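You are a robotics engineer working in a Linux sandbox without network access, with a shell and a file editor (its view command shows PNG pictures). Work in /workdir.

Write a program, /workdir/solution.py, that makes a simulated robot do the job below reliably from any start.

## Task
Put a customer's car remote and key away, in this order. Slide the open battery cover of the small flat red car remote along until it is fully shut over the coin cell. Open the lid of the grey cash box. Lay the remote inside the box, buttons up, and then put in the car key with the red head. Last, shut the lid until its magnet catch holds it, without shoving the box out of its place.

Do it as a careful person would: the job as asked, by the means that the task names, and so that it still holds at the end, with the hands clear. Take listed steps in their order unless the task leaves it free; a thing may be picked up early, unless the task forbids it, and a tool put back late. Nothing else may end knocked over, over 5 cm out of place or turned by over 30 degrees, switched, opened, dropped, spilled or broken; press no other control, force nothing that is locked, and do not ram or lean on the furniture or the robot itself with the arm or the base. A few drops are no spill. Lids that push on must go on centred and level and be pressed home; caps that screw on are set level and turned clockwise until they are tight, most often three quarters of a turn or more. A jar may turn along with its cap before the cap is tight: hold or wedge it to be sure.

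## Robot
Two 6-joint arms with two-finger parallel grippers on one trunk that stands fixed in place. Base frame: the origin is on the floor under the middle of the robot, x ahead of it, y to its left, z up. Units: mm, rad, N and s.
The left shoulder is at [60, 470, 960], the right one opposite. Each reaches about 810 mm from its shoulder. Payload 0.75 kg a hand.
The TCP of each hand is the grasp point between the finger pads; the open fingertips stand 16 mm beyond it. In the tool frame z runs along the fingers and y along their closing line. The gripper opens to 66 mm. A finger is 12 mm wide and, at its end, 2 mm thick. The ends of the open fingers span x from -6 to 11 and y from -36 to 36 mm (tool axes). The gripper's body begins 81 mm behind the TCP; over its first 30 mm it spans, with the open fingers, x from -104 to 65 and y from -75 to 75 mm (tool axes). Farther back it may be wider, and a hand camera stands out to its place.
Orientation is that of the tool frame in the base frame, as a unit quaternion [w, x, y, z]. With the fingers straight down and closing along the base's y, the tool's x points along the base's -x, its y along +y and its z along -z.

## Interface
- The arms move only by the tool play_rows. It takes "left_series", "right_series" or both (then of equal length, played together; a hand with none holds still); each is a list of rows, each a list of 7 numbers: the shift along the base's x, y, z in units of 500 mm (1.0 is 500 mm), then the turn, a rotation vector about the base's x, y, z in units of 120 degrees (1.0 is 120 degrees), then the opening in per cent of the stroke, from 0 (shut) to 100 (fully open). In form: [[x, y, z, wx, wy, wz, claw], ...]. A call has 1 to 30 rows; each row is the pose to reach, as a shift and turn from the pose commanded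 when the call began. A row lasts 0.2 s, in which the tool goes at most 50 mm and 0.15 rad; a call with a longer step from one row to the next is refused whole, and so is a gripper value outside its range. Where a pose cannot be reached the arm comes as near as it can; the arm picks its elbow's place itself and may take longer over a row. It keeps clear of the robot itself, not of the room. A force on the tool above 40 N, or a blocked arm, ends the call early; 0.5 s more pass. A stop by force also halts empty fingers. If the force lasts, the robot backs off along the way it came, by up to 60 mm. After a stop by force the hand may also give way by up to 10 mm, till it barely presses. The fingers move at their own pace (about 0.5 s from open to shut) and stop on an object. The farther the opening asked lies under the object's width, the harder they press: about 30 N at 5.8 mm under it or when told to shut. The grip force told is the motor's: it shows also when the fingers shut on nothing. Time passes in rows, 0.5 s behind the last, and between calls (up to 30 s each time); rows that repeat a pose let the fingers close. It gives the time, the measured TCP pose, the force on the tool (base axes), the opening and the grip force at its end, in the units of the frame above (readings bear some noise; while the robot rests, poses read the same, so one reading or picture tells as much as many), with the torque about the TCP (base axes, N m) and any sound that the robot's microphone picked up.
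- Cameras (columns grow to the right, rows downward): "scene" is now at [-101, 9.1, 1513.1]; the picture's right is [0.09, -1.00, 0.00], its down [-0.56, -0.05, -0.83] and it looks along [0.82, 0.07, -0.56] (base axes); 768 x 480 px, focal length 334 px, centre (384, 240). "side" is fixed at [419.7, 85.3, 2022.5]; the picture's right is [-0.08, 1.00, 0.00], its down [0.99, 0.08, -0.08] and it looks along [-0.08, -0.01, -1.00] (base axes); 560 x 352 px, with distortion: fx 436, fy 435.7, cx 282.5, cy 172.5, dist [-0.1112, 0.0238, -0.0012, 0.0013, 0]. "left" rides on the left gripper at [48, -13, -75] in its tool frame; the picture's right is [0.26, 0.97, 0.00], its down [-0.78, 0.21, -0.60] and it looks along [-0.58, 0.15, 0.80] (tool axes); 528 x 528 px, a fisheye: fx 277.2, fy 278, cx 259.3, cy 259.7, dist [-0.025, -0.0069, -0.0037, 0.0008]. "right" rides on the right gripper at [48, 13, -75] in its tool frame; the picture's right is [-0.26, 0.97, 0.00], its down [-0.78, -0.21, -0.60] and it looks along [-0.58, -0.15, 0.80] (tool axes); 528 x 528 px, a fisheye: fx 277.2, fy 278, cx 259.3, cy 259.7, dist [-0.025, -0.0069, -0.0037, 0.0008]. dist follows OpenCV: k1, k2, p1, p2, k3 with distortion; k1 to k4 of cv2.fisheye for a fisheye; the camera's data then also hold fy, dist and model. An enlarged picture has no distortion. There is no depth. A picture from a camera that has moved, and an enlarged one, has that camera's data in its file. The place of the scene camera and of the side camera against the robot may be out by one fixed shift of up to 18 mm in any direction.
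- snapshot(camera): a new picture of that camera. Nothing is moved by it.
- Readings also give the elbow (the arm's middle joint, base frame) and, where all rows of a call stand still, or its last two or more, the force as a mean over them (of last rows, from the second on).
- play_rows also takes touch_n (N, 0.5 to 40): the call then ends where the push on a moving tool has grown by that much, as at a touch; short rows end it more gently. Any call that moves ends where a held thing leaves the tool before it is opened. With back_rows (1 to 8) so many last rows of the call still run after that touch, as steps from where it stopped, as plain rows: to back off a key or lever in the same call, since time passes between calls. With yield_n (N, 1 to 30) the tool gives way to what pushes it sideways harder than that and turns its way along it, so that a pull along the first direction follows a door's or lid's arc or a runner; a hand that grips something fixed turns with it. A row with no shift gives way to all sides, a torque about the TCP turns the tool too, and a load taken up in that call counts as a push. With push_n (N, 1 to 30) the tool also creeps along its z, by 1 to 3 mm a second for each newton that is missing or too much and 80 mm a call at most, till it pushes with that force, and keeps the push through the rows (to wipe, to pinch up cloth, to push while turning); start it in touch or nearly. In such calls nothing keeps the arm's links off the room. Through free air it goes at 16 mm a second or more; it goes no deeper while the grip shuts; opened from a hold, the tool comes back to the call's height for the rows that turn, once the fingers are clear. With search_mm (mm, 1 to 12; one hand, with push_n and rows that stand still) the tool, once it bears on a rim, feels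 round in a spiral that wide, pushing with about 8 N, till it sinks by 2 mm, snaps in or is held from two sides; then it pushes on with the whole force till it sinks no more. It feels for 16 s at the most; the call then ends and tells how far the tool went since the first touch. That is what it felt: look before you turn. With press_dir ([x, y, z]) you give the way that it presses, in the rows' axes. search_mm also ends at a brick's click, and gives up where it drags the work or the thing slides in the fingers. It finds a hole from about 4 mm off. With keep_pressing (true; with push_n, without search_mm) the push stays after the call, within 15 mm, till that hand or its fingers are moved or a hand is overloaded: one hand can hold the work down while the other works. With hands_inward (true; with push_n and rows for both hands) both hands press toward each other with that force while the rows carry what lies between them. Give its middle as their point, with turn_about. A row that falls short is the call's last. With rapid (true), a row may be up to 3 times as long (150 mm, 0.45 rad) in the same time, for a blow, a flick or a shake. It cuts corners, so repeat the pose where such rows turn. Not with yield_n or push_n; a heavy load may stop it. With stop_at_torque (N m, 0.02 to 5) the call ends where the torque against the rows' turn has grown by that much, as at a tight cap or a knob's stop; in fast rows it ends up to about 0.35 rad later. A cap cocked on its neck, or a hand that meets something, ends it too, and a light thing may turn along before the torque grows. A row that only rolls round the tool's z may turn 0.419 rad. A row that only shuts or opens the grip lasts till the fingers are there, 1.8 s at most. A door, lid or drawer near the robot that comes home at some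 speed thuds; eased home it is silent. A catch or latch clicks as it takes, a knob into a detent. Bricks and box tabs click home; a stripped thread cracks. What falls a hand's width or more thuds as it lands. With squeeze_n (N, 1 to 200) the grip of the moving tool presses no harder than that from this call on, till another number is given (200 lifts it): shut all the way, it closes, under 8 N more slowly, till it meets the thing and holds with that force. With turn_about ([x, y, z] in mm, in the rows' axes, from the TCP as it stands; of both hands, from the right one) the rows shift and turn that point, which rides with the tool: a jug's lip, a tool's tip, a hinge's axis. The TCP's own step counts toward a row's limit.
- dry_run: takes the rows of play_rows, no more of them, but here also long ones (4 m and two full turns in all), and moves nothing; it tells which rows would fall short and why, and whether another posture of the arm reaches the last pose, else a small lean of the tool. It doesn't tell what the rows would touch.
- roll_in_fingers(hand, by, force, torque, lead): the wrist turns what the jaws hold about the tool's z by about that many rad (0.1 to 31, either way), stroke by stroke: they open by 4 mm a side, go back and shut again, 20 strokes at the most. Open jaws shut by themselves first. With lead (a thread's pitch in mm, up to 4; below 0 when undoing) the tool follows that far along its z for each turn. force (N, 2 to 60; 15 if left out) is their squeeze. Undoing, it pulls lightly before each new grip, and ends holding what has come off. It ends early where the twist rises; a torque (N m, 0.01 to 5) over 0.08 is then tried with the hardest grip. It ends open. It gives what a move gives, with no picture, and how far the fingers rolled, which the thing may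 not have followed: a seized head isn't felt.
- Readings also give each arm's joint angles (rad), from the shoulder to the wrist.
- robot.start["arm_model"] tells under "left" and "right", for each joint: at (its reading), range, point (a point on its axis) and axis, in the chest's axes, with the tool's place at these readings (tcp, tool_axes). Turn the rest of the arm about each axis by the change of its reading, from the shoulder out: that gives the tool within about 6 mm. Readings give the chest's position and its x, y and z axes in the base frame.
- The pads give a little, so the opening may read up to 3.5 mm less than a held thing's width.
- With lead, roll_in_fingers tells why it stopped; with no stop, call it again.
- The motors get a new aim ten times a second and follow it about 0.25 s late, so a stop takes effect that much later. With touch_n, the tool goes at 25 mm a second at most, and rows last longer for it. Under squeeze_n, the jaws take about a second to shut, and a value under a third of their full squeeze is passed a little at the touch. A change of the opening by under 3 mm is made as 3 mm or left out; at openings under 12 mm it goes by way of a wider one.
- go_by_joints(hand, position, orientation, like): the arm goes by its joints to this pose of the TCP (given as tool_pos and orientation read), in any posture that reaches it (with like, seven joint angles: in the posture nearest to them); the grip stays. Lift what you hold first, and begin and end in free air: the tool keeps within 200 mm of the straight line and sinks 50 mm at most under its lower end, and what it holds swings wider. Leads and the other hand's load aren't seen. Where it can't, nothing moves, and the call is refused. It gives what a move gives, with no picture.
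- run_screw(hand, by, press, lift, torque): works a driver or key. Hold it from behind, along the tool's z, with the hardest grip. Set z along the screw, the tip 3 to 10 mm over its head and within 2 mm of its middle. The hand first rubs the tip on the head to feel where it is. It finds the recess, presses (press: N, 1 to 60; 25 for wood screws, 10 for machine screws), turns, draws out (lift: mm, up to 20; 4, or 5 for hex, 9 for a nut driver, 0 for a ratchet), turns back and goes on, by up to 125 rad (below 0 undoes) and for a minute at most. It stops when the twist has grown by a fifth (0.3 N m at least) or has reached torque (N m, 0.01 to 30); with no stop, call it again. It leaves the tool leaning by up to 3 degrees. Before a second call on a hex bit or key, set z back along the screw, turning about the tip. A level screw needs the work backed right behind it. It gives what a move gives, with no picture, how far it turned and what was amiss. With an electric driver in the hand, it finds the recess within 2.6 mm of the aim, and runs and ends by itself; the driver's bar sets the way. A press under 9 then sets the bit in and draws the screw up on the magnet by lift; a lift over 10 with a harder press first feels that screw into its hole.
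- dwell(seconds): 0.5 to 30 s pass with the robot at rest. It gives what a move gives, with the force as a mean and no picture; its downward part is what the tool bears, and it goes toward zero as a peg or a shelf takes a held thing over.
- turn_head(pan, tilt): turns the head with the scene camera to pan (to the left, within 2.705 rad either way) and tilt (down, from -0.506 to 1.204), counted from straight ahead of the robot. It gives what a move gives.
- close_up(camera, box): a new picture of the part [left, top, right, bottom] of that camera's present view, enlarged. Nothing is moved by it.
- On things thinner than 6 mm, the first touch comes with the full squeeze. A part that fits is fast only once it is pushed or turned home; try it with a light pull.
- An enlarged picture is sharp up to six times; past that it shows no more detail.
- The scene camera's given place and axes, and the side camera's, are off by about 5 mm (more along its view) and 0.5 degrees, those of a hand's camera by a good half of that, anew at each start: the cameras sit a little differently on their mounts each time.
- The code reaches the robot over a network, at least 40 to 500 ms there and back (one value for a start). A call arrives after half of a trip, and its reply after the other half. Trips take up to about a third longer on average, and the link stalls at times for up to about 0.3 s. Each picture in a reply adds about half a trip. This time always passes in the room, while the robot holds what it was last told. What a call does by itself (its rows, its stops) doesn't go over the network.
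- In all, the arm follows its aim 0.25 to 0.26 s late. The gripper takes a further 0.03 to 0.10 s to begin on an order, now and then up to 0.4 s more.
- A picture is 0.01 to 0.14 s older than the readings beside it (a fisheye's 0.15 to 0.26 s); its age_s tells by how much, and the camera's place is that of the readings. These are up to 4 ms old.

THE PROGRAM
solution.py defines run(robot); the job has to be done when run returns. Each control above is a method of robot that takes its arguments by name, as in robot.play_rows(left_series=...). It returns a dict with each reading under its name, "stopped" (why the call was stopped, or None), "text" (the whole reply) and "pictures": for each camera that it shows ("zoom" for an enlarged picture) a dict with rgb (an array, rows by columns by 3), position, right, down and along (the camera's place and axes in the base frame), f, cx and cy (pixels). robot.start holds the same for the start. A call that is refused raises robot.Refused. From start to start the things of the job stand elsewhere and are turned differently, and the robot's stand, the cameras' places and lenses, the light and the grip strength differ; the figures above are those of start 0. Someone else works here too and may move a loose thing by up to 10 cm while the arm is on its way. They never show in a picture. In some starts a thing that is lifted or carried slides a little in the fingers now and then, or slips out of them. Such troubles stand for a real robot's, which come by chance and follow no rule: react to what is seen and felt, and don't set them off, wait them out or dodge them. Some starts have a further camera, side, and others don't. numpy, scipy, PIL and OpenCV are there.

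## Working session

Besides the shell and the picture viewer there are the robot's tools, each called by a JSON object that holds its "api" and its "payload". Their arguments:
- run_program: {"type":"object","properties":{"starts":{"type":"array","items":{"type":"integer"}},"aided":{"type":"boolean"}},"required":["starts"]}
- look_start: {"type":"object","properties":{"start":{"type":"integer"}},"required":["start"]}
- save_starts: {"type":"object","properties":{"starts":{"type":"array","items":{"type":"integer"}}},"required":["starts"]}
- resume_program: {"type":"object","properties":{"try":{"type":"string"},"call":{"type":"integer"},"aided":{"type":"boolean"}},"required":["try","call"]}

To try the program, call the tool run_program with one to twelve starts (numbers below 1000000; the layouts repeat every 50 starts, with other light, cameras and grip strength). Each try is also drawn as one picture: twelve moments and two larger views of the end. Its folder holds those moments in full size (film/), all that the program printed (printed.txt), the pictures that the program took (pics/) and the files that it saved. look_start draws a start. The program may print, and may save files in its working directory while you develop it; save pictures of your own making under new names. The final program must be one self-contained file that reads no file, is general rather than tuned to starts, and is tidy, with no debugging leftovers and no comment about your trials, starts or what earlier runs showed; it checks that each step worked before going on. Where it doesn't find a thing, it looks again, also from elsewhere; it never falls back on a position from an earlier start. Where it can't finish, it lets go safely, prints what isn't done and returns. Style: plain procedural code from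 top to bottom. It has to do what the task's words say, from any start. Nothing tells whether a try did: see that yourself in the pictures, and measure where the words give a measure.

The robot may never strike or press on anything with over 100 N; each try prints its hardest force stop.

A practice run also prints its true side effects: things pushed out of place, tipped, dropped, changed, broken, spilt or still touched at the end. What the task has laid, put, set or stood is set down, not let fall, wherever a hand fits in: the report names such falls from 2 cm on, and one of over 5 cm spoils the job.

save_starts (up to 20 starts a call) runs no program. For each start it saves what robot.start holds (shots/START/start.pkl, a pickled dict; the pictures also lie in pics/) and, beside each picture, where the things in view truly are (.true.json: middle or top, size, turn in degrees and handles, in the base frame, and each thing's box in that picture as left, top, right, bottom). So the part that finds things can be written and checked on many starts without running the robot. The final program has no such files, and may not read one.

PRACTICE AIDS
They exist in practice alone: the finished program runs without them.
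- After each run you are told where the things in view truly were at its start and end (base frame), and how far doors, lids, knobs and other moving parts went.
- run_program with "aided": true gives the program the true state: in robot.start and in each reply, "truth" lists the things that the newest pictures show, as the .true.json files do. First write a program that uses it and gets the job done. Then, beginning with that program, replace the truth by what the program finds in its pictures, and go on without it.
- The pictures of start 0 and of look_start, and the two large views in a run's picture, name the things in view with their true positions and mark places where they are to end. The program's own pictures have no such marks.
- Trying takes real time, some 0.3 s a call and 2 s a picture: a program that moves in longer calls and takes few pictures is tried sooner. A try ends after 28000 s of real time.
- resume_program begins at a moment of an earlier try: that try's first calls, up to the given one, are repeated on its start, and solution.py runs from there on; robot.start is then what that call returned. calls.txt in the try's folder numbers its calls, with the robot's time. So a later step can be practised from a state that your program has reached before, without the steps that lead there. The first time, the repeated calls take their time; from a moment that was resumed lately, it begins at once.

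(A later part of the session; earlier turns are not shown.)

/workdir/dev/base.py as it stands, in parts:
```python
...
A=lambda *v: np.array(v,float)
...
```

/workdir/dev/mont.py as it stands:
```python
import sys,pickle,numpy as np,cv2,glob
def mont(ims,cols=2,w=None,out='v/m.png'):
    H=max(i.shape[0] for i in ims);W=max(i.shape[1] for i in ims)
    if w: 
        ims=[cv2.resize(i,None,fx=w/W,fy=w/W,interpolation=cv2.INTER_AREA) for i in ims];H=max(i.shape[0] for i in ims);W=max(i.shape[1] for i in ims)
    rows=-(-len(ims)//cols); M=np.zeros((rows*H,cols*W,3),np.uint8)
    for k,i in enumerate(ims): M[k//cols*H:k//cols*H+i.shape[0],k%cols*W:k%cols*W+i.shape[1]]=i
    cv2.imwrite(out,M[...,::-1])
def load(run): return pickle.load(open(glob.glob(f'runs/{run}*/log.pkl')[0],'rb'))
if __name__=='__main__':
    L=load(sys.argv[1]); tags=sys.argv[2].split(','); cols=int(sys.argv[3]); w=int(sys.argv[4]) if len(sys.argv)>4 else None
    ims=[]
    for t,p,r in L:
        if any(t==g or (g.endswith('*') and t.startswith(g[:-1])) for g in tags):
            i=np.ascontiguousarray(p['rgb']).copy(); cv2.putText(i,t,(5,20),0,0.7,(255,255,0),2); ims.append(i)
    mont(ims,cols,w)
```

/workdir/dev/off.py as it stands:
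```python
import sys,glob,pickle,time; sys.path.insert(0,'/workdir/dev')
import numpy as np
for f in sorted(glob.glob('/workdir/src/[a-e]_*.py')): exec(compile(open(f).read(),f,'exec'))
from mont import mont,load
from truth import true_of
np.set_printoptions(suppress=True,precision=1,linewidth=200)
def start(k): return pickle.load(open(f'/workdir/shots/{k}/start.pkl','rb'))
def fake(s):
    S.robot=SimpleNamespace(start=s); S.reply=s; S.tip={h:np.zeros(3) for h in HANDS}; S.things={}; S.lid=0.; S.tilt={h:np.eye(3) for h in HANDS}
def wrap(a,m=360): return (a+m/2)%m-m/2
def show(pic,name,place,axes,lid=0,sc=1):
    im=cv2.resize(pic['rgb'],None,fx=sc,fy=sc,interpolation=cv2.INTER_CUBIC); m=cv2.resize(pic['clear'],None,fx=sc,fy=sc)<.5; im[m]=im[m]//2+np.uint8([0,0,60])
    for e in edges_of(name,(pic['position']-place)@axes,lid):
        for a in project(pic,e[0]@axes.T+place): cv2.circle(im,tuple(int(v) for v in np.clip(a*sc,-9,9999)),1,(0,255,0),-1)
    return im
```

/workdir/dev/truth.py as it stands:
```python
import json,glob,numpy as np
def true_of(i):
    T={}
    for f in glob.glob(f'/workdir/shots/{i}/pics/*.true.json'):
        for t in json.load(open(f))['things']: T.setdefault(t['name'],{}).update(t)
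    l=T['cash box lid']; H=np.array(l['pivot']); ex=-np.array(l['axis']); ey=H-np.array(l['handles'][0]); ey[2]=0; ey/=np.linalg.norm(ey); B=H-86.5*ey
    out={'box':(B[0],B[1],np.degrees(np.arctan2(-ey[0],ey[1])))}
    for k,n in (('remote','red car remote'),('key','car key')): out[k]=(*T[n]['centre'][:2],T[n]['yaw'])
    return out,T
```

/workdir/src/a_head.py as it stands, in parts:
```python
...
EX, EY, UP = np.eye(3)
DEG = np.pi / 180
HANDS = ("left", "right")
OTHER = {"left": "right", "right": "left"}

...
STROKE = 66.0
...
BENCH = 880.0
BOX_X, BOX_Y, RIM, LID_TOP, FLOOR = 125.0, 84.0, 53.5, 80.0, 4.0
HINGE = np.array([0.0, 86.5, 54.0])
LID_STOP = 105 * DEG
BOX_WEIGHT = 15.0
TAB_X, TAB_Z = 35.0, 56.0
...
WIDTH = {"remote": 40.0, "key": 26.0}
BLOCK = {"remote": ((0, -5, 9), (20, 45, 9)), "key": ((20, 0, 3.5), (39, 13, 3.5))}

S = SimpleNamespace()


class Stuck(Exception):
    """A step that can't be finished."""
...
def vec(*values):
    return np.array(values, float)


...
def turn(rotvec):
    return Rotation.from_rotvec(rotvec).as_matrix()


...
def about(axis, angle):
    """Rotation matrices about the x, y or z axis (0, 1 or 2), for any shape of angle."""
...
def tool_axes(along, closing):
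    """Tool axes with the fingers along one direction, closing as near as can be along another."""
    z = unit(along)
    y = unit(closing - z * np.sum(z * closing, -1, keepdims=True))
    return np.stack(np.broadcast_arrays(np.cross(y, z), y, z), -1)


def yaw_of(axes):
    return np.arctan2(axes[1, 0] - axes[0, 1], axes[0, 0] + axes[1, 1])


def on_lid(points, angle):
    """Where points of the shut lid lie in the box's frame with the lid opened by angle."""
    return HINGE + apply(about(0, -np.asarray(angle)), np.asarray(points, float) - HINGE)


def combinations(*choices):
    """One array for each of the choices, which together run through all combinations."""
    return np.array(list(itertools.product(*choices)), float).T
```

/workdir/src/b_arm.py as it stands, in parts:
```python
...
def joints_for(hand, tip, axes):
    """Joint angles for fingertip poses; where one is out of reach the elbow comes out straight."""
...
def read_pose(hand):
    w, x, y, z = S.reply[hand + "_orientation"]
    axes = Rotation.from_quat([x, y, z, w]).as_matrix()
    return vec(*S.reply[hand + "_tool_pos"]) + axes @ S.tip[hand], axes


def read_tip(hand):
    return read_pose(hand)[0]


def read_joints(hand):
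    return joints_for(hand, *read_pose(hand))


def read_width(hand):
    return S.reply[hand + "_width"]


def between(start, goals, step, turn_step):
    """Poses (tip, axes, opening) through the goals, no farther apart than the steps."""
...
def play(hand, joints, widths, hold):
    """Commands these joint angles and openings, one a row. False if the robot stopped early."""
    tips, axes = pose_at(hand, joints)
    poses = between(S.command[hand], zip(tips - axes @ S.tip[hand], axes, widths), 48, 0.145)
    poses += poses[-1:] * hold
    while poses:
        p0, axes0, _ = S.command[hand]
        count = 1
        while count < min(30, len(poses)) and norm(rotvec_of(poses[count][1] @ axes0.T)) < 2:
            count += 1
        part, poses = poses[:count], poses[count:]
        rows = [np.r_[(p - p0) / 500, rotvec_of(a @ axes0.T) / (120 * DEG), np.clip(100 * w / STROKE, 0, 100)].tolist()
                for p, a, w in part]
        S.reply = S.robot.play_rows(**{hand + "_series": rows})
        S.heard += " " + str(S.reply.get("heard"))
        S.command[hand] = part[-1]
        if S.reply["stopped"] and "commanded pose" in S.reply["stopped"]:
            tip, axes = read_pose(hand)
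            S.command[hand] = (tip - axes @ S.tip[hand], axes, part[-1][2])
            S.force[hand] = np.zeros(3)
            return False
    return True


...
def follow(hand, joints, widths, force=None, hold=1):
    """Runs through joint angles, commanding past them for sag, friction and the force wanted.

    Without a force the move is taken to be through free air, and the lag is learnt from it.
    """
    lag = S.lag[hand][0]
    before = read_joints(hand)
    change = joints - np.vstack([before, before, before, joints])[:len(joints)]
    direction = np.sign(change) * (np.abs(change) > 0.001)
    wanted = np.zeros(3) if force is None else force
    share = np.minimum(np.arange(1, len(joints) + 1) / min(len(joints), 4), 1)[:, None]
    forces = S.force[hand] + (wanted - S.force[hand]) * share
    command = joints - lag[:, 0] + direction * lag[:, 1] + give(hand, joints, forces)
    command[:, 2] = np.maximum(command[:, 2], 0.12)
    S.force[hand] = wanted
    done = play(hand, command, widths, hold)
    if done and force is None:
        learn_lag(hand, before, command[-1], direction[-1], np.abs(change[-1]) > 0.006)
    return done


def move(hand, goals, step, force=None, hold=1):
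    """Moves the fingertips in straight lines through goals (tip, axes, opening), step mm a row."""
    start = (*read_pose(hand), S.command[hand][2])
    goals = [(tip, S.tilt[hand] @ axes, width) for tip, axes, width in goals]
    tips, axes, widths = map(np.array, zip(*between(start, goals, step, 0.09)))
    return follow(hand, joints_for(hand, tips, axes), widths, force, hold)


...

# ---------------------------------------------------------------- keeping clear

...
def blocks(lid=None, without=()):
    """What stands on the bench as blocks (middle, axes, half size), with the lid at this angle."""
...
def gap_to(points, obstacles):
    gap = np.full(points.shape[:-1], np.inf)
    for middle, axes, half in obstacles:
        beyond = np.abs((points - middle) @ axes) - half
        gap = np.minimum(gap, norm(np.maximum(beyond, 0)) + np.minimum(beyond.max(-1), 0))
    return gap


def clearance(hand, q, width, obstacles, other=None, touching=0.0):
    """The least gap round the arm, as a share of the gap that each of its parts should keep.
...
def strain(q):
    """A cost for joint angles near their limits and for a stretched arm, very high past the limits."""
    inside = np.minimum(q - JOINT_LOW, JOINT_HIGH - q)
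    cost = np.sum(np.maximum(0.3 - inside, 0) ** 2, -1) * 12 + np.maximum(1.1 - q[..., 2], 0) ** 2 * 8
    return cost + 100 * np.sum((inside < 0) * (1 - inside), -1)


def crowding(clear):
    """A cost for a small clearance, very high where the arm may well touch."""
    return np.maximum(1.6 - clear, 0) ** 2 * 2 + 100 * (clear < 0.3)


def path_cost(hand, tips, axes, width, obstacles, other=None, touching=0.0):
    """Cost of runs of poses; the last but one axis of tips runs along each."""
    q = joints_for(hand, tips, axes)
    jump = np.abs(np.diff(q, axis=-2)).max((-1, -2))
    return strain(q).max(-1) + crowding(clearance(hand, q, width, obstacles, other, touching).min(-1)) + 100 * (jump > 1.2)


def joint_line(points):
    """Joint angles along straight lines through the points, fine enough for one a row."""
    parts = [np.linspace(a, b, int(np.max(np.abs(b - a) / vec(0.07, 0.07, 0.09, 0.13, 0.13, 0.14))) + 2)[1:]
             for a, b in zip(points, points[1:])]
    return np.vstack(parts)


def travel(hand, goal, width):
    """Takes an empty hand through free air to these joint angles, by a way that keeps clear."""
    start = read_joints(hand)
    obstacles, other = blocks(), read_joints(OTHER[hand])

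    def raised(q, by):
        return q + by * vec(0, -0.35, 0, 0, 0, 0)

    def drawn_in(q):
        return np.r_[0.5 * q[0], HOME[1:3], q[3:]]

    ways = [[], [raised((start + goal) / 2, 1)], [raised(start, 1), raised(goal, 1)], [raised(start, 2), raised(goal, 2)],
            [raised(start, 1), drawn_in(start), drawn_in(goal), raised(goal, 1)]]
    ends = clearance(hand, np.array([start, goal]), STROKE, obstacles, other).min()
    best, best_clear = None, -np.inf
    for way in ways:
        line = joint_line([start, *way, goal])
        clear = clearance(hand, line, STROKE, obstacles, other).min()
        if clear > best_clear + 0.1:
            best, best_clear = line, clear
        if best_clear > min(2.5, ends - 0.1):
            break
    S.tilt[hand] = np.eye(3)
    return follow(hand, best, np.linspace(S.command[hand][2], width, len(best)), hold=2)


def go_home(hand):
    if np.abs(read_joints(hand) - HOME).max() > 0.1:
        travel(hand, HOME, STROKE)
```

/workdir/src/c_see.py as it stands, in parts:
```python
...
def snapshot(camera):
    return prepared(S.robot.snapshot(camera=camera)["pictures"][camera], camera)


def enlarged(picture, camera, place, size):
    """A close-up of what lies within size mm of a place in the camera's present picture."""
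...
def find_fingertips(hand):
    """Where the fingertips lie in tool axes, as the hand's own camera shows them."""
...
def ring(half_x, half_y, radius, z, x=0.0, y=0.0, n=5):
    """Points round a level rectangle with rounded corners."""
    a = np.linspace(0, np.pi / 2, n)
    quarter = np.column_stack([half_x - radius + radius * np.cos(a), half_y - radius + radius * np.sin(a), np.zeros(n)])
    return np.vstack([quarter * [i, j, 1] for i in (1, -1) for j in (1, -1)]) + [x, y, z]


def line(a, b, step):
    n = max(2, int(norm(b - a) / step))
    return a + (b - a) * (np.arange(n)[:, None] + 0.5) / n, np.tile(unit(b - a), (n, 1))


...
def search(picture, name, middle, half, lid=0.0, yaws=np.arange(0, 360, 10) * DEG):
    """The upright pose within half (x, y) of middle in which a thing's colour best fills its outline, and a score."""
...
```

View /workdir/v/m.png

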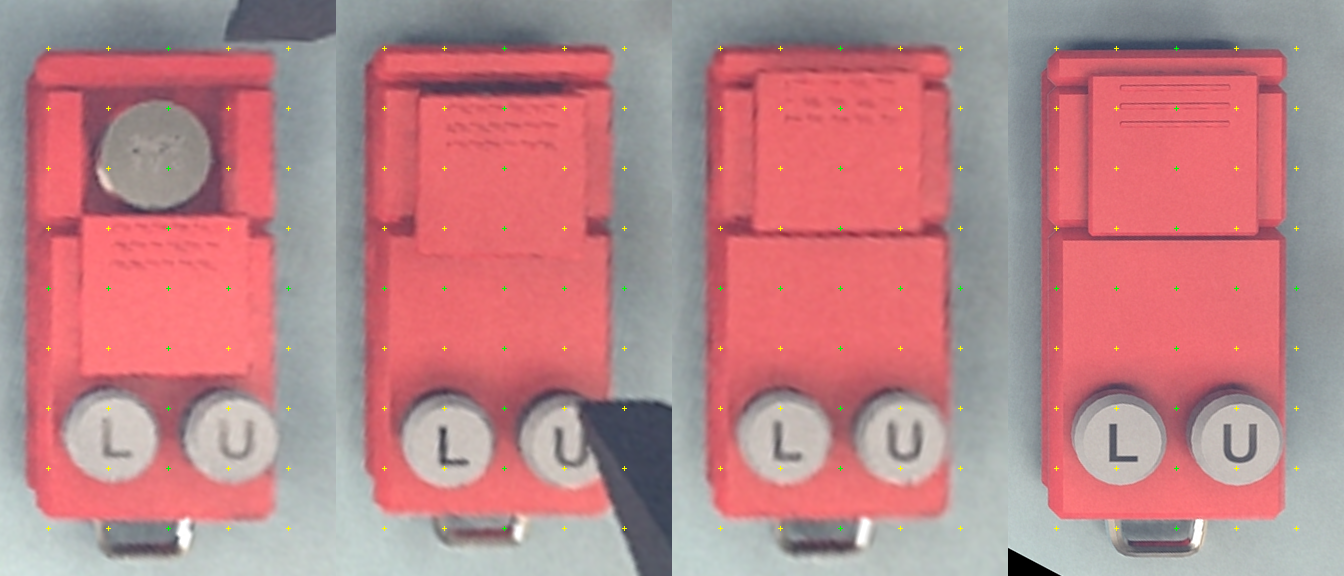

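```bash
cd /workdir; python3 - <<'E'
import re
p='src/b_arm.py'; s=open(p).read()
a=s.index('def move(hand'); b=s.index('# ---------------------------------------------------------------- keeping clear')
s=s[:a]+'''def in_frame(hand):
    """The pose of a hand in the frame of the thing that it works on."""
    (place, frame), (tip, axes) = S.frame[hand], read_pose(hand)
    return (tip - place) @ frame, frame.T @ S.tilt[hand].T @ axes


def move(hand, goals, step, force=None, hold=1):
    """Moves the fingertips in straight lines through goals (tip, axes, opening), step mm a row.

    Goals and force are given in the frame of the thing that the hand works on.
    """
    place, frame = S.frame[hand]
    start = (*read_pose(hand), S.command[hand][2])
    goals = [(place + frame @ tip, S.tilt[hand] @ frame @ axes, width) for tip, axes, width in goals]
    tips, axes, widths = map(np.array, zip(*between(start, goals, step, 0.09)))
    return follow(hand, joints_for(hand, tips, axes), widths, None if force is None else frame @ force, hold)


def stay(hand, width, rows, force=NO_FORCE):
    """Keeps the fingertips where they are, with the joints relaxed, while opening and force change."""
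    widths = np.linspace(S.command[hand][2], width, rows + 1)[1:]
    return follow(hand, np.tile(read_joints(hand), (rows, 1)), widths, S.frame[hand][1] @ force, 2)


def shift(hand, by, step):
    """Moves the fingertips by a vector from where they are, out of whatever they touch."""
    tip, axes = in_frame(hand)
    return move(hand, [(tip + by, axes, S.command[hand][2])], step, NO_FORCE)


'''+s[b:]
s=s.replace('''    wanted = np.zeros(3) if force is None else force
''','''    wanted = NO_FORCE if force is None else force
''').replace("S.force[hand] = np.zeros(3)","S.force[hand] = NO_FORCE")
a=s.index('def path_cost'); b=s.index('def joint_line')
s=s[:a]+'''def joints_at(hand, name, tips, axes):
    """Joint angles for poses given in a thing's frame."""
    place, frame = S.things[name]
    return joints_for(hand, place + tips @ frame.T, frame @ axes)


def path_cost(hand, q, width, obstacles, other=None, touching=0.0):
    """Cost of runs of joint angles; the last but one axis runs along each."""
    cost = strain(q).max(-1) + 100 * (np.abs(np.diff(q, axis=-2)).max((-1, -2)) > 1.2)
    worth = cost < cost.min() + 30
    width = np.broadcast_to(width, q.shape[:-1])
    cost[worth] += crowding(clearance(hand, q[worth], width[worth], obstacles, other, touching).min(-1))
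    cost[~worth] += 100
    return cost


def varied(cost):
    """Costs with some chance added after a failed attempt, so that the next goes another way."""
    return cost + S.chance.random(np.shape(cost)) * min(S.attempt, 2)


'''+s[b:]
s=s.replace('''    S.tilt[hand] = np.eye(3)
    return follow(hand, best''','''    return follow(hand, best''')
s+='''

def approach(hand, name, tip, axes, width):
    """Travels to a pose in a thing's frame, and makes that the thing which the hand works on."""
    S.frame[hand], S.tilt[hand] = S.things[name], np.eye(3)
    return travel(hand, joints_at(hand, name, tip, axes), width)
'''
open(p,'w').write(s)
p='src/a_head.py'; s=open(p).read()
s=s.replace('DEG = np.pi / 180\n','DEG = np.pi / 180\nNO_FORCE = np.zeros(3)\n')
open(p,'w').write(s)
E
cat > src/d_find.py <<'E'
# ---------------------------------------------------------------- looking for the things

def the_right_way(picture, name, place, axes):
    """Of a pose and its half turn, the one with the box's tab or the key's blade on the proper side."""
    measure = frontness if name == "box" else bladeness
    return max((axes, axes @ about(2, np.pi)), key=lambda a: measure(picture, place, a))


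def find(picture, camera, name):
    """Looks for a thing all over the bench and notes its pose. False if the picture doesn't show it."""
    known = name == "box" and name in S.things
    if known:
        yaws = yaw_of(S.things[name][1]) + np.arange(-30, 31, 5) * DEG
        place, axes, score, lid = max(((*search(picture, name, S.things[name][0], (110, 110), lid, yaws), lid)
                                       for lid in (0.0, LID_STOP)), key=lambda found: found[2])
    else:
        place, lid = search(picture, name, vec(490, 80, BENCH), (230, 500))[0], 0.0
        place, axes, score = search(picture, name, place, (30, 30))
    if score < 0.4:
        return False
    close = enlarged(picture, camera, place + (50 * UP if name == "box" else 0), 220 if name == "box" else 75)
    reaches = (12, 8, 6, 4, 3) if name == "box" else (4, 3, 2, 2)
    place, axes, quality = fit(close, name, place, axes, reaches, vec(20, 20, 3, 0.01, 0.01, 0.2), place, lid)
    if quality < 0.45:
        return False
    if name != "remote" and not known:
        axes = the_right_way(close, name, place, axes)
    S.things[name] = (vec(*place[:2], BENCH), about(2, yaw_of(axes)))
    if name == "box":
        S.lid = lid
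    return True


def survey(names):
    """Finds things with the head's camera, or failing that with those of the hands from several places."""
    for hand in HANDS:
        go_home(hand)
    missing = list(names)
    for camera, spot in (("scene", None), ("left", None), ("right", None), ("left", (380, 200)), ("right", (380, -200))):
        if spot:
            travel(camera, joints_for(camera, vec(*spot, BENCH + 290), tool_axes(vec(0.3, 0, -1), EY)), STROKE)
        picture = snapshot(camera)
        missing = [name for name in missing if not find(picture, camera, name)]
        if spot:
            go_home(camera)
        if not missing:
            return
    raise Stuck("the " + " and the ".join(missing) + " can't be seen")


def sight(hand, name, within=0, lid=0.0):
    """Corrects the frame that a hand works in by its own camera, and gives the picture.

    The thing is sought within so many mm, or else taken to be nearly in place. None if it isn't there.
    """
    picture, tip, tilt = snapshot(hand), read_tip(hand), S.tilt[hand]
    place, axes = S.frame[hand]
    if within:
        turns = np.arange(-20, 21, 5) if name == "box" else np.arange(0, 360, 10)
        place, axes, score = search(picture, name, place, (within, within), lid, yaw_of(axes) + turns * DEG)
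        if score < 0.3:
            return None
        reaches, spread = (20, 14, 10, 6, 4, 2, 2) if name == "box" else (6, 4, 3, 2, 1, 1), vec(15, 15, 8, 0.05, 0.05, 0.2)
    else:
        reaches, spread = (8, 6, 4, 2, 2) if name == "box" else (6, 4, 2, 1, 1), vec(5, 5, 3, 0.025, 0.025, 0.06)
    place, axes, quality = fit(picture, name, tip + tilt @ (place - tip), tilt @ axes, reaches, spread, tip, lid)
    if quality < 0.4:
        return None
    if name == "key" and within:
        axes = the_right_way(picture, name, place, axes)
    S.tilt[hand] = tilt = turn(np.cross(UP, axes[:, 2]))
    S.frame[hand] = (tip + (place - tip) @ tilt, about(2, yaw_of(tilt.T @ axes)))
    return picture


def arrive(hand, name, tip, axes, width, lid=0.0):
    """Brings a hand to a pose over a thing and sights it. False if it is gone from where it was."""
    if not approach(hand, name, tip, axes, width) or sight(hand, name, 50, lid) is None:
        return False
    return abs(yaw_of(S.things[name][1].T @ S.frame[hand][1])) < 20 * DEG
E
cat > src/e_steps.py <<'E'
# ---------------------------------------------------------------- the battery cover

def lowest_corner(axes):
    """From the fingertips' middle to their lowest corner, for a hand that leans about its closing line."""
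    return -np.clip(axes[..., 2:, 0] * 40, -5, 5) * axes[..., 0]


def plan_cover():
    """The hand and its axes for the cover: closing along the remote, the finger at its end a little lower."""
    flip, lean = combinations((1, -1), np.arange(-40, 41, 10) * DEG)
    axes = about(1, lean) @ about(0, -7 * DEG) @ tool_axes(-UP, flip[:, None] * EY)
    tips = vec((0, 10, 110), (0, 0, 15), (0, 23, 10)) - lowest_corner(axes)[:, None]
    cost = varied(np.array([path_cost(hand, joints_at(hand, "remote", tips, axes[:, None]), vec(STROKE, 0, 50),
                                      blocks(without=("remote",)), touching=20) + 3 * lean ** 2 for hand in HANDS]))
    side, best = np.unravel_index(np.argmin(cost), cost.shape)
    return HANDS[side], axes[best], cost[side, best]


def cover_gap(hand, picture):
    """How many mm the cover stands open, told by where its three ribs and its edges lie."""
    return S.cover_gap(hand, picture)


def shut_cover():
    """Slides the cover up to its detent with a fingertip, then pinches it home against the remote's end."""
    survey(("box", "remote", "key"))
    hand, axes, _ = plan_cover()

    def pose(y, z, width):
        return vec(0, y, z) - lowest_corner(axes), axes, width

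    if not arrive(hand, "remote", *pose(10, 110, STROKE)):
        return False
    for _ in range(4):
        move(hand, [pose(15, 55, STROKE)], 12)
        picture = sight(hand, "remote", 25)
        if picture is None:
            return False
        gap = cover_gap(hand, picture)
        if gap < 1.2:
            return True
        if gap > 8:
            move(hand, [pose(24 - gap, 30, 0)], 6, hold=3)
            if sight(hand, "remote") is None:
                return False
            move(hand, [pose(24 - gap, 19, 0)], 4)
            move(hand, [pose(24 - gap, 15, 0)], 2, -5 * UP)
            move(hand, [pose(23, 15, 0)], 3, -5 * UP)
        else:
            move(hand, [pose(22, 26, 50)], 6)
            if sight(hand, "remote") is None:
                return False
            move(hand, [pose(22, 17, 50)], 4)
            move(hand, [pose(22, 10, 50)], 2, -4 * UP)
            stay(hand, 50, 1, -5 * UP)
            stay(hand, 22, 8, -5 * UP)
            stay(hand, 46, 3)
        shift(hand, 25 * UP, 8)
    return False


# ---------------------------------------------------------------- the lid

def plan_tab(hand):
    """Ways to put a fingertip under the lid's tab: place along it, tool axes, fingertip offset and cost."""
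    x, yaw, pitch, flip = combinations((-22, 0, 22), np.arange(-70, 71, 10) * DEG, vec(12, 20, 28) * DEG, (1, -1))
    axes = about(2, yaw) @ about(0, -pitch) @ tool_axes(EY, flip[:, None] * UP)
    lead = -30 * flip[:, None] * axes[..., 1] + np.clip(40 * axes[:, 1:2, 0], -5, 5) * axes[..., 0]
    tips = vec((0, -125, 100), (0, -108, 46), (0, -84, 46), on_lid((0, -84, TAB_Z), 16 * DEG)) + (x[:, None] * EX - lead)[:, None]
    q = joints_at(hand, "box", tips, axes[:, None])
    cost = path_cost(hand, q[:, :3], 60, blocks(), touching=35) + strain(q[:, 3])
    cost += 1.2 * yaw ** 4 + 8 * (pitch - 12 * DEG) + 100 * ((np.abs(yaw) > 45 * DEG) & (x * yaw <= 0))
    return [SimpleNamespace(x=x[i], axes=axes[i], lead=lead[i], q=q[i], cost=c)
            for i, c in sorted(enumerate(varied(cost)), key=lambda pair: pair[1])[:12]]


def plan_hold(hand, tab):
    """The best way to hold the box down by the ledge of its rim while the other hand lifts the tab."""
    spots = [(side * x, -BOX_Y, 0, -1) for side in (1, -1) for x in (60, 80, 100)]
    spots += [(side * BOX_X, y, side, 0) for side in (1, -1) for y in (-60, -35)]
    spot, lean = combinations(range(len(spots)), np.arange(-50, 51, 10) * DEG)
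    x, y, out_x, out_y = vec(*spots)[spot.astype(int)].T
    point, out = np.column_stack([x, y, 0 * x]), np.column_stack([out_x, out_y, 0 * x])
    slant = (12 * DEG + 0.07 * np.abs(lean))[:, None]
    along = -np.cos(slant) * (np.cos(lean)[:, None] * UP + np.sin(lean)[:, None] * np.cross(UP, out)) - np.sin(slant) * out
    axes = tool_axes(along, np.cross(out, along))
    point = point - 5 * axes[..., 0]
    q = joints_at(hand, "box", np.stack([point + 30 * out + 130 * UP, point + 10 * out + 68 * UP, point + 50 * UP], 1), axes[:, None])
    cost = path_cost(hand, q, 6, blocks(), touching=96)
    for other in tab.q[[0, 1, 3]]:
        cost += crowding(clearance(hand, q[:, 2], 6, [], other)) / 2
    lift = np.arange(4.0, 20)[:, None]
    load = BOX_WEIGHT + HOLD_FORCE - lift
    upright = (np.abs(HOLD_FORCE * x - lift * tab.x) < 117 * load) & (HOLD_FORCE * y + 88 * lift < 76 * load)
    cost = varied(cost + 0.3 * np.sum(~upright, 0) + 1.5 * lean ** 2)
    best = np.argmin(cost)
    return SimpleNamespace(point=point[best], out=out[best], axes=axes[best], cost=cost[best])


def astride(way, angle, width, depth=CAGE_DEPTH, below=0.0):
    """The pose with the fingers astride the lid's side edge, the lower one so far below its skirt."""
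    side, flip, radius, yaw_shut, pitch_shut, yaw_open, pitch_open = way
    share = angle / LID_STOP
    yaw, pitch = yaw_shut + (yaw_open - yaw_shut) * share, pitch_shut + (pitch_open - pitch_shut) * share
    along = np.stack([-side * np.cos(yaw) * np.cos(pitch), np.sin(yaw) * np.cos(pitch), -np.sin(pitch)], -1)
    axes = tool_axes(along, np.multiply.outer(flip, UP))
    edge = np.stack([side * BOX_X, HINGE[1] - radius, HINGE[2] - below + 0 * side], -1)
    tip = edge + along * depth / np.abs(along[..., :1]) + np.asarray(flip * width / 2)[..., None] * axes[..., 1]
    return on_lid(tip, angle), about(0, -angle) @ axes, width


def plan_swing(hand, tab=None):
    """The best way to take the lid's side edge between the fingers through its whole swing, and its cost."""
    ways = combinations((1, -1), (1, -1), (115, 140), vec(-25, 0, 25) * DEG, vec(5, 20) * DEG, vec(-30, 0, 30) * DEG, vec(-20, 0, 20) * DEG)
    poses = [astride(ways, AJAR, STROKE, -25), astride(ways, 6 * DEG, STROKE, 5)]
    poses += [astride(ways, angle * DEG, STROKE) for angle in (20, 40, 60, 80, 105)] + [astride(ways, LID_STOP, STROKE, -45)]
    q = joints_at(hand, "box", np.stack([pose[0] for pose in poses], 1), np.stack([pose[1] for pose in poses], 1))
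    cost = path_cost(hand, q, STROKE, blocks(without=("box",))) + np.sum(ways[3:] ** 2, 0) + 0.01 * (140 - ways[2])
    if tab:
        cost += crowding(clearance(hand, q[:, :3], STROKE, [], tab.q[3]).min(-1))
    cost = varied(cost)
    return ways[:, np.argmin(cost)], cost.min()


def plan_opening():
    """Which hand holds the box and then swings the lid, and the ways of all three."""
    best = None
    for hand in HANDS:
        for tab in plan_tab(OTHER[hand]):
            if best is None or tab.cost < best[0]:
                hold, (swing, cost) = plan_hold(hand, tab), plan_swing(hand, tab)
                if best is None or tab.cost + hold.cost + cost < best[0]:
                    best = (tab.cost + hold.cost + cost, hand, hold, tab, swing)
    return best


def hold_box(hand, hold):
    """Slides a fingertip down the lid's wall onto the ledge of the rim and presses there."""
    def pose(out, z):
        return hold.point + out * hold.out + z * UP, hold.axes, 6

    if not arrive(hand, "box", *pose(30, 130)):
        return False
    for deeper in (0, 2, 4):
        move(hand, [pose(10, 72)], 12)
        sight(hand, "box")
        move(hand, [pose(-1 - deeper, 66)], 3, -1 * hold.out)
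        move(hand, [pose(-3 - deeper, 46)], 2, -2 * hold.out)
        stay(hand, 6, 4, -4 * hold.out - HOLD_FORCE * UP)
        if in_frame(hand)[0][2] > 41:
            return True
        shift(hand, 14 * hold.out + 10 * UP, 5)
    return False


def break_catch(hand, tab):
    """Lifts the tab with a fingertip, harder and harder, till the magnet lets go, and holds the lid ajar."""
    def pose(point):
        return point + tab.x * EX - tab.lead, tab.axes, 60

    def height():
        return (in_frame(hand)[0] + tab.lead)[2]

    if not arrive(hand, "box", *pose(vec(0, -125, 100))):
        return False
    move(hand, [pose(vec(0, -108, 46))], 12)
    sight(hand, "box")
    move(hand, [pose(vec(0, -82, 44))], 4, 2 * EY)
    move(hand, [pose(vec(0, -82, 60))], 4, EY + 2 * UP)
    shut = max(height(), TAB_Z)
    for angle in np.arange(4, 36, 2) * DEG:
        if not move(hand, [pose(on_lid((0, -82, TAB_Z), min(angle, AJAR)) + 170 * max(angle - AJAR, 0) * UP)], 200, EY + 2 * UP):
            return False
        if height() > shut + 12:
            return move(hand, [pose(on_lid((0, -82, TAB_Z), AJAR))], 5, EY + 3 * UP)
    return False


def lid_angle(hand, picture):
    return S.lid_angle(hand, picture)


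def open_lid():
    """One hand holds the box down and the other frees the lid; then the first swings it open."""
    survey(("box",))
    if S.lid:
        return True
    _, hand, hold, tab, way = plan_opening()
    lifter = OTHER[hand]
    if not hold_box(hand, hold) or not break_catch(lifter, tab):
        return False
    stay(hand, 6, 3)
    shift(hand, 25 * hold.out + 30 * UP, 8)
    S.lid = AJAR
    tip, axes, _ = astride(way, AJAR, STROKE, -45)
    if not arrive(hand, "box", tip + 50 * UP, axes, STROKE, AJAR):
        return False
    move(hand, [astride(way, AJAR, STROKE, -22, 7)], 12)
    angle = lid_angle(hand, sight(hand, "box", 0, AJAR))
    if angle < 9 * DEG:
        return False
    move(hand, [astride(way, angle, STROKE, -10, 7), astride(way, angle, STROKE, below=7)], 5, NO_FORCE)
    move(hand, [astride(way, angle + 5 * DEG, STROKE)], 4, 3 * UP)
    shift(lifter, -50 * tab.axes[:, 2], 10)
    angles = np.linspace(angle + 5 * DEG, 100 * DEG, 12)
    move(hand, [astride(way, a, np.interp(a, (30 * DEG, 60 * DEG), (STROKE, 46))) for a in angles], 8, NO_FORCE)
    move(hand, [astride(way, LID_STOP, STROKE, below=18)], 5, NO_FORCE)
    move(hand, [astride(way, LID_STOP, STROKE, -45, 18)], 10, NO_FORCE)
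    S.lid = LID_STOP
    shift(lifter, 60 * UP, 20)
    survey(("box",))
    return S.lid > 0


def shut_lid():
    """Swings the lid down with its side edge between the fingers and eases it onto its catch."""
    survey(("box",))
    if not S.lid:
        return True
    (way, _), hand = min(((plan_swing(hand), hand) for hand in HANDS), key=lambda plan: plan[0][1])
    if not arrive(hand, "box", *astride(way, LID_STOP, STROKE, -45, 18), LID_STOP):
        return False
    move(hand, [astride(way, LID_STOP, STROKE, -15, 18), astride(way, LID_STOP, STROKE, below=18)], 8)
    angles = np.linspace(98 * DEG, AJAR, 12)
    move(hand, [astride(way, a, np.interp(a, (30 * DEG, 60 * DEG), (STROKE, 46))) for a in angles], 8, NO_FORCE)
    sight(hand, "box", 0, AJAR)
    move(hand, [astride(way, 10 * DEG, STROKE, 24), astride(way, 5 * DEG, STROKE, 4), astride(way, 4 * DEG, STROKE, -25)], 3, 2 * UP)
    S.lid = 0.0
    shift(hand, 50 * UP, 15)
    survey(("box",))
    return not S.lid


# ---------------------------------------------------------------- into the box

def plan_stowing(name):
    """The hand, its axes on the thing and the thing's pose in the box's frame."""
    across, grip_at = (EX, vec(0, 0, 1)) if name == "remote" else (EY, vec(0, 0, 1))
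    flip, lean = combinations((1, -1), np.arange(-45, 46, 7.5) * DEG)
    axes = tool_axes(-UP, flip[:, None] * across) @ about(1, lean)
    tips = grip_at - lowest_corner(axes)
    width = WIDTH[name] + 16
    x, y, yaw = combinations(np.arange(-75, 76, 25), (-35, -15, 5, 25), np.arange(0, 360, 22.5) * DEG)
    places, turns = np.column_stack([x, y, FLOOR + 0 * x]), about(2, yaw)
    middle, half = map(np.array, BLOCK[name])
    outline_points = places[:, None] + (middle + ring(*half[:2], 0, 0, n=1).tolist() + 0 * half) @ np.swapaxes(turns, 1, 2)
    box_place, box_axes = S.things["box"]
    obstacles = blocks(without=(name,))
    room = gap_to(box_place + np.concatenate([outline_points, places[:, None]], 1) @ box_axes.T, obstacles).min(1)
    inside = (room > 12) & np.all(np.abs(outline_points[..., :2]) < (BOX_X, BOX_Y), (1, 2))
    places, turns, room = places[inside], turns[inside], room[inside]
    best = None
    rises = vec(0, 50, 110)[:, None] * UP
    for hand in HANDS:
        picks = varied(path_cost(hand, joints_at(hand, name, tips[:, None] + rises, axes[:, None]), width, obstacles, touching=20)
                       + 2 * lean ** 2)
        for i in np.argsort(picks):
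            if best is not None and picks[i] > best[0]:
                break
            q = joints_at(hand, "box", (places + turns @ tips[i])[:, None] + rises, (turns @ axes[i])[:, None])
            cost = picks[i] + path_cost(hand, q, width, obstacles, touching=20) + 0.1 * np.maximum(30 - room, 0)
            cost += 0.15 * np.abs(q[:, 2] - joints_at(hand, name, tips[i] + rises[2], axes[i])).max(1)
            j = np.argmin(cost)
            if best is None or cost[j] < best[0]:
                best = (cost[j], hand, tips[i], axes[i], places[j], turns[j])
    return best


def holds(hand, name):
    return abs(read_width(hand) - WIDTH[name] + 1) < 5


def stow(name):
    """Picks a thing up, carries it over the rim and sets it down on the box's floor."""
    survey(("box", name))
    _, hand, tip, axes, place, turned = plan_stowing(name)
    wide, tight = WIDTH[name] + 22, WIDTH[name] - 10
    if not arrive(hand, name, tip + 100 * UP, axes, STROKE):
        return False
    move(hand, [(tip + 35 * UP, axes, wide)], 12)
    if sight(hand, name) is None:
        return False
    move(hand, [(tip + 8 * UP, axes, wide)], 6)
    move(hand, [(tip - 2 * UP, axes, wide)], 3, -2 * UP)
    stay(hand, wide, 1, -1 * UP)
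    stay(hand, tight, 6, -1 * UP)
    if not holds(hand, name):
        return False
    offset = S.frame[hand][0] - S.things[name][0]
    move(hand, [(tip + 20 * UP, axes, tight), (tip + 85 * UP, axes, tight)], 12, NO_FORCE)
    del S.things[name]
    tip, axes = place + turned @ tip, turned @ axes
    if not holds(hand, name) or not approach(hand, "box", tip + 85 * UP, axes, tight) or not holds(hand, name):
        return False
    if sight(hand, "box", 40, LID_STOP) is None:
        S.frame[hand] = (S.frame[hand][0] + offset, S.frame[hand][1])
    move(hand, [(tip + 70 * UP, axes, tight), (tip + 14 * UP, axes, tight)], 8, NO_FORCE)
    move(hand, [(tip - 4 * UP, axes, tight)], 3, -3 * UP)
    stay(hand, WIDTH[name] + 14, 5, -1 * UP)
    shift(hand, 75 * UP, 10)
    box_place, box_axes = S.frame[hand]
    S.frame[hand] = (box_place + box_axes @ place, box_axes @ turned)
    if sight(hand, name, 25) is None:
        return False
    S.things[name] = (S.things["box"][0] + S.things["box"][1] @ ((S.frame[hand][0] - box_place) @ box_axes * (1, 1, 0) + FLOOR * UP),
                      S.things["box"][1] @ box_axes.T @ S.frame[hand][1])
    return True


# ---------------------------------------------------------------- the job

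def set_up(robot):
    S.robot, S.reply, S.things, S.lid, S.heard, S.attempt = robot, robot.start, {}, 0.0, "", 0
    S.chance = np.random.default_rng(0)
    S.tip = {hand: np.zeros(3) for hand in HANDS}
    S.command = {hand: (*read_pose(hand), read_width(hand)) for hand in HANDS}
    S.tip = {hand: find_fingertips(hand) for hand in HANDS}
    S.force = {hand: NO_FORCE for hand in HANDS}
    S.tilt = {hand: np.eye(3) for hand in HANDS}
    S.frame = {hand: (np.zeros(3), np.eye(3)) for hand in HANDS}
    S.lag = {hand: (np.column_stack([(0, 10, 12, 0, 0, 0), (4, 19, 10, 5, 7, 4)]) / 1000,
                    np.tile(np.diag([6e-3, 4e-3]) ** 2, (6, 1, 1))) for hand in HANDS}
    S.reply = robot.turn_head(pan=0.1, tilt=0.8)


def let_go():
    """Opens the fingers and draws the hands back from whatever they are at."""
    for hand in HANDS:
        if read_tip(hand)[2] < BENCH + 230:
            stay(hand, max(S.command[hand][2], min(read_width(hand) + 14, STROKE)), 3)
            along = in_frame(hand)[1][:, 2]
            shift(hand, -50 * along if along[2] > -0.6 else 70 * UP - 10 * along, 10)


STEPS = (("shutting the battery cover", shut_cover), ("opening the box", open_lid),
         ("laying the remote in the box", lambda: stow("remote")), ("putting the key in the box", lambda: stow("key")),
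         ("shutting the box", shut_lid))


def run(robot):
    set_up(robot)
    for number, (_, step) in enumerate(STEPS):
        try:
            for S.attempt in range(5):
                if step():
                    break
                let_go()
            else:
                raise Stuck("five attempts failed")
        except (Stuck, robot.Refused) as trouble:
            print(f"Not done: {', '.join(what for what, _ in STEPS[number:])} ({trouble}).")
            break
    for hand in HANDS:
        go_home(hand)
E
python3 - <<'E'
p='/workdir/src/a_head.py'; s=open(p).read()
s=s.replace('''
S = SimpleNamespace()''','''
# How the lid is worked: the press on the rim, the angle at which the hands take over from each other,
# and how far the fingers reach in past its side edge.
HOLD_FORCE, AJAR, CAGE_DEPTH = 16.0, 14 * DEG, 28.0

S = SimpleNamespace()''')
open(p,'w').write(s)
E
cat > dev/t11.py <<'E'
exec(open('/workdir/dev/off.py').read())
def layout(i):
    t,T=true_of(i); S.tip={h:vec(3,0,17) for h in HANDS}; S.attempt=0; S.chance=np.random.default_rng(0); S.lid=0.; S.things={}
    for n in t:
        c=vec(*t[n][:2],BENCH); A=about(2,t[n][2]*DEG); S.things[n]=(c-(n=='key')*20.5*A[:,0],A)
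    return t
def one(i):
    t=layout(i); t0=time.time()
    h,ax,c=plan_cover(); o=f"{i:2d} yaw {t['box'][2]:4.0f} | cov {h[0]} {np.degrees(np.arcsin(ax[0,2])):3.0f} {c:5.1f}"
    c,h,hold,tab,way=plan_opening(); z=tab.axes[:,2]; hz=hold.axes[:,2]
    o+=f" | hold {h[0]} {hold.point[0]:4.0f} {hold.point[1]:3.0f} l{np.degrees(np.arcsin(hz@np.cross(UP,hold.out))):3.0f} {hold.cost:5.1f} tab {tab.x:3.0f} y{np.degrees(np.arctan2(-z[0],z[1])):3.0f} p{-np.degrees(np.arcsin(z[2])):2.0f} {tab.cost:5.1f} sw {way[0]:2.0f} {c-hold.cost-tab.cost:5.1f}"
    S.lid=LID_STOP
    for n in ('remote','key'):
        c,h,tip,ax,pl,tu=plan_stowing(n); o+=f" | {n[0]} {h[0]} {np.degrees(np.arccos(-ax[2,2])):2.0f} {pl[0]:3.0f} {pl[1]:3.0f} {c:5.1f}"
        B,Q=S.things['box']; S.things[n]=(B+Q@pl,Q@tu)
    return o+f" {time.time()-t0:.0f}s"
if __name__=='__main__':
    from multiprocessing import Pool
    for o in Pool(4).map(one,[int(a) for a in sys.argv[1:]] or range(50)): print(o)
E
nproc; time python3 dev/t11.py
```

```text
2
 0 yaw    5 | cov r -10   0.3 | hold l -130 -35 l 10   0.6 tab -22 y-10 p12   0.1 sw -1   0.0 | r r 38 -50 -15 124.5 | k l 45  75   5 132.4 2s
 1 yaw  -10 | cov r   0   0.0 | hold l -130 -35 l 19   0.8 tab -22 y 10 p12   0.1 sw -1   0.0 | r r 23 -50   5   1.3 | k l 45  25   5   4.1 2s
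 2 yaw -143 | cov r -10   0.1 | hold r  130 -60 l  0   0.6 tab  22 y-20 p12   0.1 sw  1   0.1 | r r 30   0   5 106.1 | k l 23  75   5   6.7 3s
 3 yaw  -61 | cov r   0   0.0 | hold l  -59 -89 l 29   0.4 tab  22 y 10 p12   0.1 sw -1   0.0 | r r 38  50   5   3.9 | k l 15 -25   5   0.5 4s
 4 yaw  -20 | cov r   0   0.0 | hold l -130 -35 l  0   0.6 tab -22 y -0 p12   0.1 sw -1   0.0 | r r 23 -50 -15   2.0 | k l 38  50 -15   3.2 2s
 5 yaw  139 | cov r   0   0.0 | hold r -130 -36 l 48   3.5 tab -22 y 40 p12   0.5 sw -1 246.1 | r r 45 -25   5 122.3 | k l 23  50  25   1.2 2s
 6 yaw  -90 | cov r -20   0.9 | hold l  -60 -89 l 19   0.2 tab  22 y 30 p12   0.2 sw -1   1.1 | r r 45  25   5  10.0 | k l 38 -50   5 114.7 3s
 7 yaw -101 | cov r   0   0.0 | hold r   59 -89 l-29   0.4 tab -22 y-10 p12   0.1 sw  1   0.0 | r r 30  25   5   3.2 | k l 30 -50 -15   5.5 4s
 8 yaw   -4 | cov r  20   0.4 | hold l -130 -35 l 19   0.8 tab -22 y -0 p20   1.1 sw -1   0.0 | r r 45 -50   5   9.0 | k l 45  50   5   7.0 2s
 9 yaw  -90 | cov r   0   0.0 | hold l  -60 -89 l 19   0.2 tab  22 y 20 p12   0.2 sw -1   1.5 | r r 38  25   5   4.3 | k l 23 -50 -15   4.2 3s
10 yaw   73 | cov r   0   0.0 | hold l  130 -36 l-29   3.0 tab -22 y-60 p28   6.3 sw  1   0.2 | r r 15 -25   5   0.5 | k l 30  50 -35 112.8 1s
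11 yaw    5 | cov r   0   0.0 | hold l -130 -36 l 29   1.0 tab -22 y -0 p20   1.1 sw -1   0.2 | r r 38 -25   5   1.4 | k l 45 -25 -35 223.2 2s
12 yaw  -90 | cov r   0   0.1 | hold l  -60 -89 l 19   0.2 tab  22 y 30 p12   0.2 sw -1   1.1 | r r 38  50 -15 118.6 | k l 23 -50 -15   0.9 3s
13 yaw  156 | cov r   0   0.0 | hold r  130 -36 l-48   4.2 tab  22 y -0 p12   0.1 sw  1 246.4 | r r 30  50   5 127.6 | k l 30 -25   5   0.9 2s
14 yaw   -6 | cov r   0   0.0 | hold l -130 -35 l  0   0.6 tab -22 y -0 p12   0.1 sw -1   0.0 | r r 38 -50   5   5.8 | k l 23  50   5 144.0 2s
15 yaw -171 | cov r  10   0.1 | hold r  130 -36 l-29   1.0 tab  22 y -0 p12   0.1 sw  1   0.0 | r r 23  50   5  16.3 | k l 38 -50  25   6.5 3s
16 yaw  -19 | cov r   0   0.0 | hold l  -59 -89 l 38   1.0 tab  22 y 30 p12   0.2 sw -1   0.1 | r r 38 -50   5   8.8 | k l 30  25 -15 114.1 2s
17 yaw  -22 | cov r  10   2.9 | hold l -130 -35 l 10   0.6 tab -22 y-30 p12   0.2 sw -1   0.1 | r r 38 -25   5   7.7 | k l 45  75  25 111.3 2s
18 yaw  101 | cov r -10   0.2 | hold r -130 -36 l 38   4.9 tab  22 y 70 p12 230.3 sw -1   0.5 | r r 45 -50   5 128.1 | k l  8  50 -15   1.6 1s
19 yaw   92 | cov r -10   0.2 | hold r -130 -35 l 19   2.6 tab  22 y 70 p20 361.4 sw -1   0.0 | r r 38 -50   5 127.8 | k l 15  75   5   3.5 1s
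20 yaw  -45 | cov r   0   0.0 | hold l -130 -60 l-10   0.8 tab -22 y -0 p12   0.1 sw -1   0.4 | r r 38 -50   5   2.4 | k l 38  50 -15   2.9 2s
21 yaw  -90 | cov l  40   1.8 | hold l  -60 -89 l 19   0.2 tab  22 y 30 p12   0.2 sw -1   1.1 | r r 38  50 -15 119.6 | k l 23 -50  25 108.9 3s
22 yaw -131 | cov r  20   0.7 | hold r  130 -35 l-10   3.4 tab  22 y 20 p12   0.1 sw  1   0.1 | r r 45  25   5   8.3 | k l 15 -50 -15   0.6 2s
23 yaw   83 | cov r   0   0.0 | hold l  130 -35 l-10   2.5 tab -22 y-30 p28 392.5 sw  1   0.0 | r r 45 -25   5   7.7 | k l 15  50   5   8.5 1s
24 yaw  -90 | cov r -10   0.1 | hold r   60 -89 l-19   0.2 tab -22 y-30 p12   0.2 sw  1   0.9 | r r 23  50   5   0.7 | k l 45 -50   5 124.6 3s
25 yaw -171 | cov r   0   0.0 | hold r  130 -36 l-29   1.0 tab  22 y -0 p12   0.1 sw  1   0.1 | r r 38  25 -15   4.2 | k l 23 -50   5   2.6 4s
26 yaw -105 | cov r   0   0.0 | hold r   59 -89 l-29   0.4 tab -22 y-10 p12   0.1 sw  1   0.0 | r r 23  50 -15   1.8 | k l 15 -50 -15   0.8 3s
27 yaw   77 | cov r  10   0.1 | hold l  130 -35 l-19   2.7 tab -22 y-20 p28 394.0 sw  1   0.2 | r r 38 -25   5   4.5 | k l 38  25 -35 146.3 1s
28 yaw   -8 | cov r   0   0.0 | hold l -130 -60 l  0   0.6 tab -22 y 30 p12   0.2 sw -1   0.0 | r l 38 -25   5   2.1 | k l 30  25 -35 111.0 2s
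29 yaw   95 | cov r -10   0.2 | hold r -130 -36 l 29   2.8 tab  22 y 70 p20 502.8 sw -1   0.1 | r l 45  25   5 137.7 | k l 38 -50   5 127.3 1s
30 yaw -168 | cov r -40   2.1 | hold r  130 -36 l-29   1.0 tab  22 y -0 p12   0.1 sw  1   0.0 | r r 38  25 -15 146.9 | k l 45 -50   5 110.6 4s
31 yaw   88 | cov r -20   0.5 | hold l  130 -35 l-10   2.5 tab -22 y-40 p28 393.7 sw  1   0.0 | r l 38  25   5 124.3 | k l 30 -50   5 116.3 1s
32 yaw -133 | cov r   0   0.0 | hold r   59 -89 l-38   0.8 tab -22 y-20 p12   0.1 sw  1   0.4 | r r 30  25   5   1.3 | k l 23 -50 -15   0.8 3s
33 yaw  -99 | cov r   0   0.0 | hold r   59 -89 l-29   0.4 tab -22 y-10 p12   0.1 sw  1   0.2 | r r 30  50 -15   5.6 | k l 23 -50  25   1.5 3s
34 yaw    3 | cov r   0   0.0 | hold l -130 -36 l 29   1.0 tab -22 y-40 p12   0.9 sw -1   0.2 | r r 30   0   5   2.0 | k l 15 -75   5 115.6 2s
35 yaw  -90 | cov r -40 117.5 | hold r   60 -89 l-19   0.2 tab -22 y-20 p12   0.1 sw  1   1.6 | r r 38  50   5   1.8 | k l 38 -50 -15   6.9 3s
36 yaw -162 | cov r   0   0.0 | hold r  130 -35 l-19   0.8 tab  22 y -0 p12   0.1 sw  1   0.0 | r r 30  50   5   1.7 | k l 23 -50 -15   1.0 3s
37 yaw  -95 | cov r   0   0.0 | hold r   60 -89 l-19   0.2 tab -22 y-20 p12   0.1 sw  1   0.1 | r r 30  25   5   1.5 | k l 38 -50   5   4.3 3s
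38 yaw -167 | cov r   0   0.0 | hold r  130 -35 l-10   0.6 tab  22 y-10 p12   0.1 sw  1   0.0 | r r 38  25   5   3.3 | k l 30 -50 -15   8.0 3s
39 yaw  172 | cov r -10   0.2 | hold r  130 -36 l-29   1.2 tab  22 y -0 p12   0.1 sw  1   0.2 | r r 38  25 -15   6.1 | k l 30 -25  25   6.1 3s
40 yaw  -90 | cov r   0   0.0 | hold l  -60 -89 l 19   0.2 tab  22 y 30 p12   0.2 sw -1   1.1 | r l 45  25   5   7.5 | k l 23 -50 -15   1.4 3s
41 yaw  173 | cov r   0   0.0 | hold r  130 -35 l-19   1.0 tab  22 y -0 p12   0.2 sw  1   0.2 | r r 30  50   5 153.5 | k l 38 -25  25   7.4 4s
42 yaw -117 | cov r   0   0.0 | hold r   59 -89 l-38   0.7 tab -22 y -0 p12   0.1 sw  1   0.2 | r r 38  25   5   3.2 | k l 23 -50 -15   2.0 3s
43 yaw  -48 | cov r   0   0.0 | hold l  -99 -89 l 38   0.8 tab -22 y -0 p12   0.1 sw -1   0.4 | r r 38 -50   5   2.2 | k l 30  50   5 132.8 2s
44 yaw  -11 | cov r -20   0.5 | hold l -130 -35 l 19   0.9 tab -22 y-20 p12   0.1 sw -1   0.0 | r r 30 -25   5   1.1 | k l 45 -25 -35 117.1 1s
45 yaw  -90 | cov r  10   0.2 | hold l  -60 -89 l 19   0.2 tab  22 y 30 p12   0.2 sw -1   1.1 | r r 45  25   5   9.5 | k l 23 -50 -15   1.3 3s
46 yaw -169 | cov r   0   0.0 | hold r  130 -60 l  0   0.6 tab  22 y -0 p12   0.1 sw  1   0.0 | r r 45  25   5 121.3 | k l 38   0 -35 126.0 3s
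47 yaw  -93 | cov r -20 108.8 | hold r   60 -89 l-19   0.2 tab -22 y-20 p12   0.1 sw  1   1.2 | r l 38 -50   5   2.0 | k l 38  25   5   5.9 2s
48 yaw -108 | cov r -10   0.1 | hold r   59 -89 l-29   0.4 tab -22 y-10 p12   0.1 sw  1   0.1 | r r 38  25   5   2.9 | k l 23 -50   5   3.6 3s
49 yaw   88 | cov r  20   0.4 | hold l  130 -35 l-10   2.4 tab -22 y-50 p28 391.8 sw  1   0.0 | r l 45 -25 -15   4.9 | k l 30  25  25   2.7 1s
real	0m32.017s
user	0m58.561s
sys	0m3.975s
```

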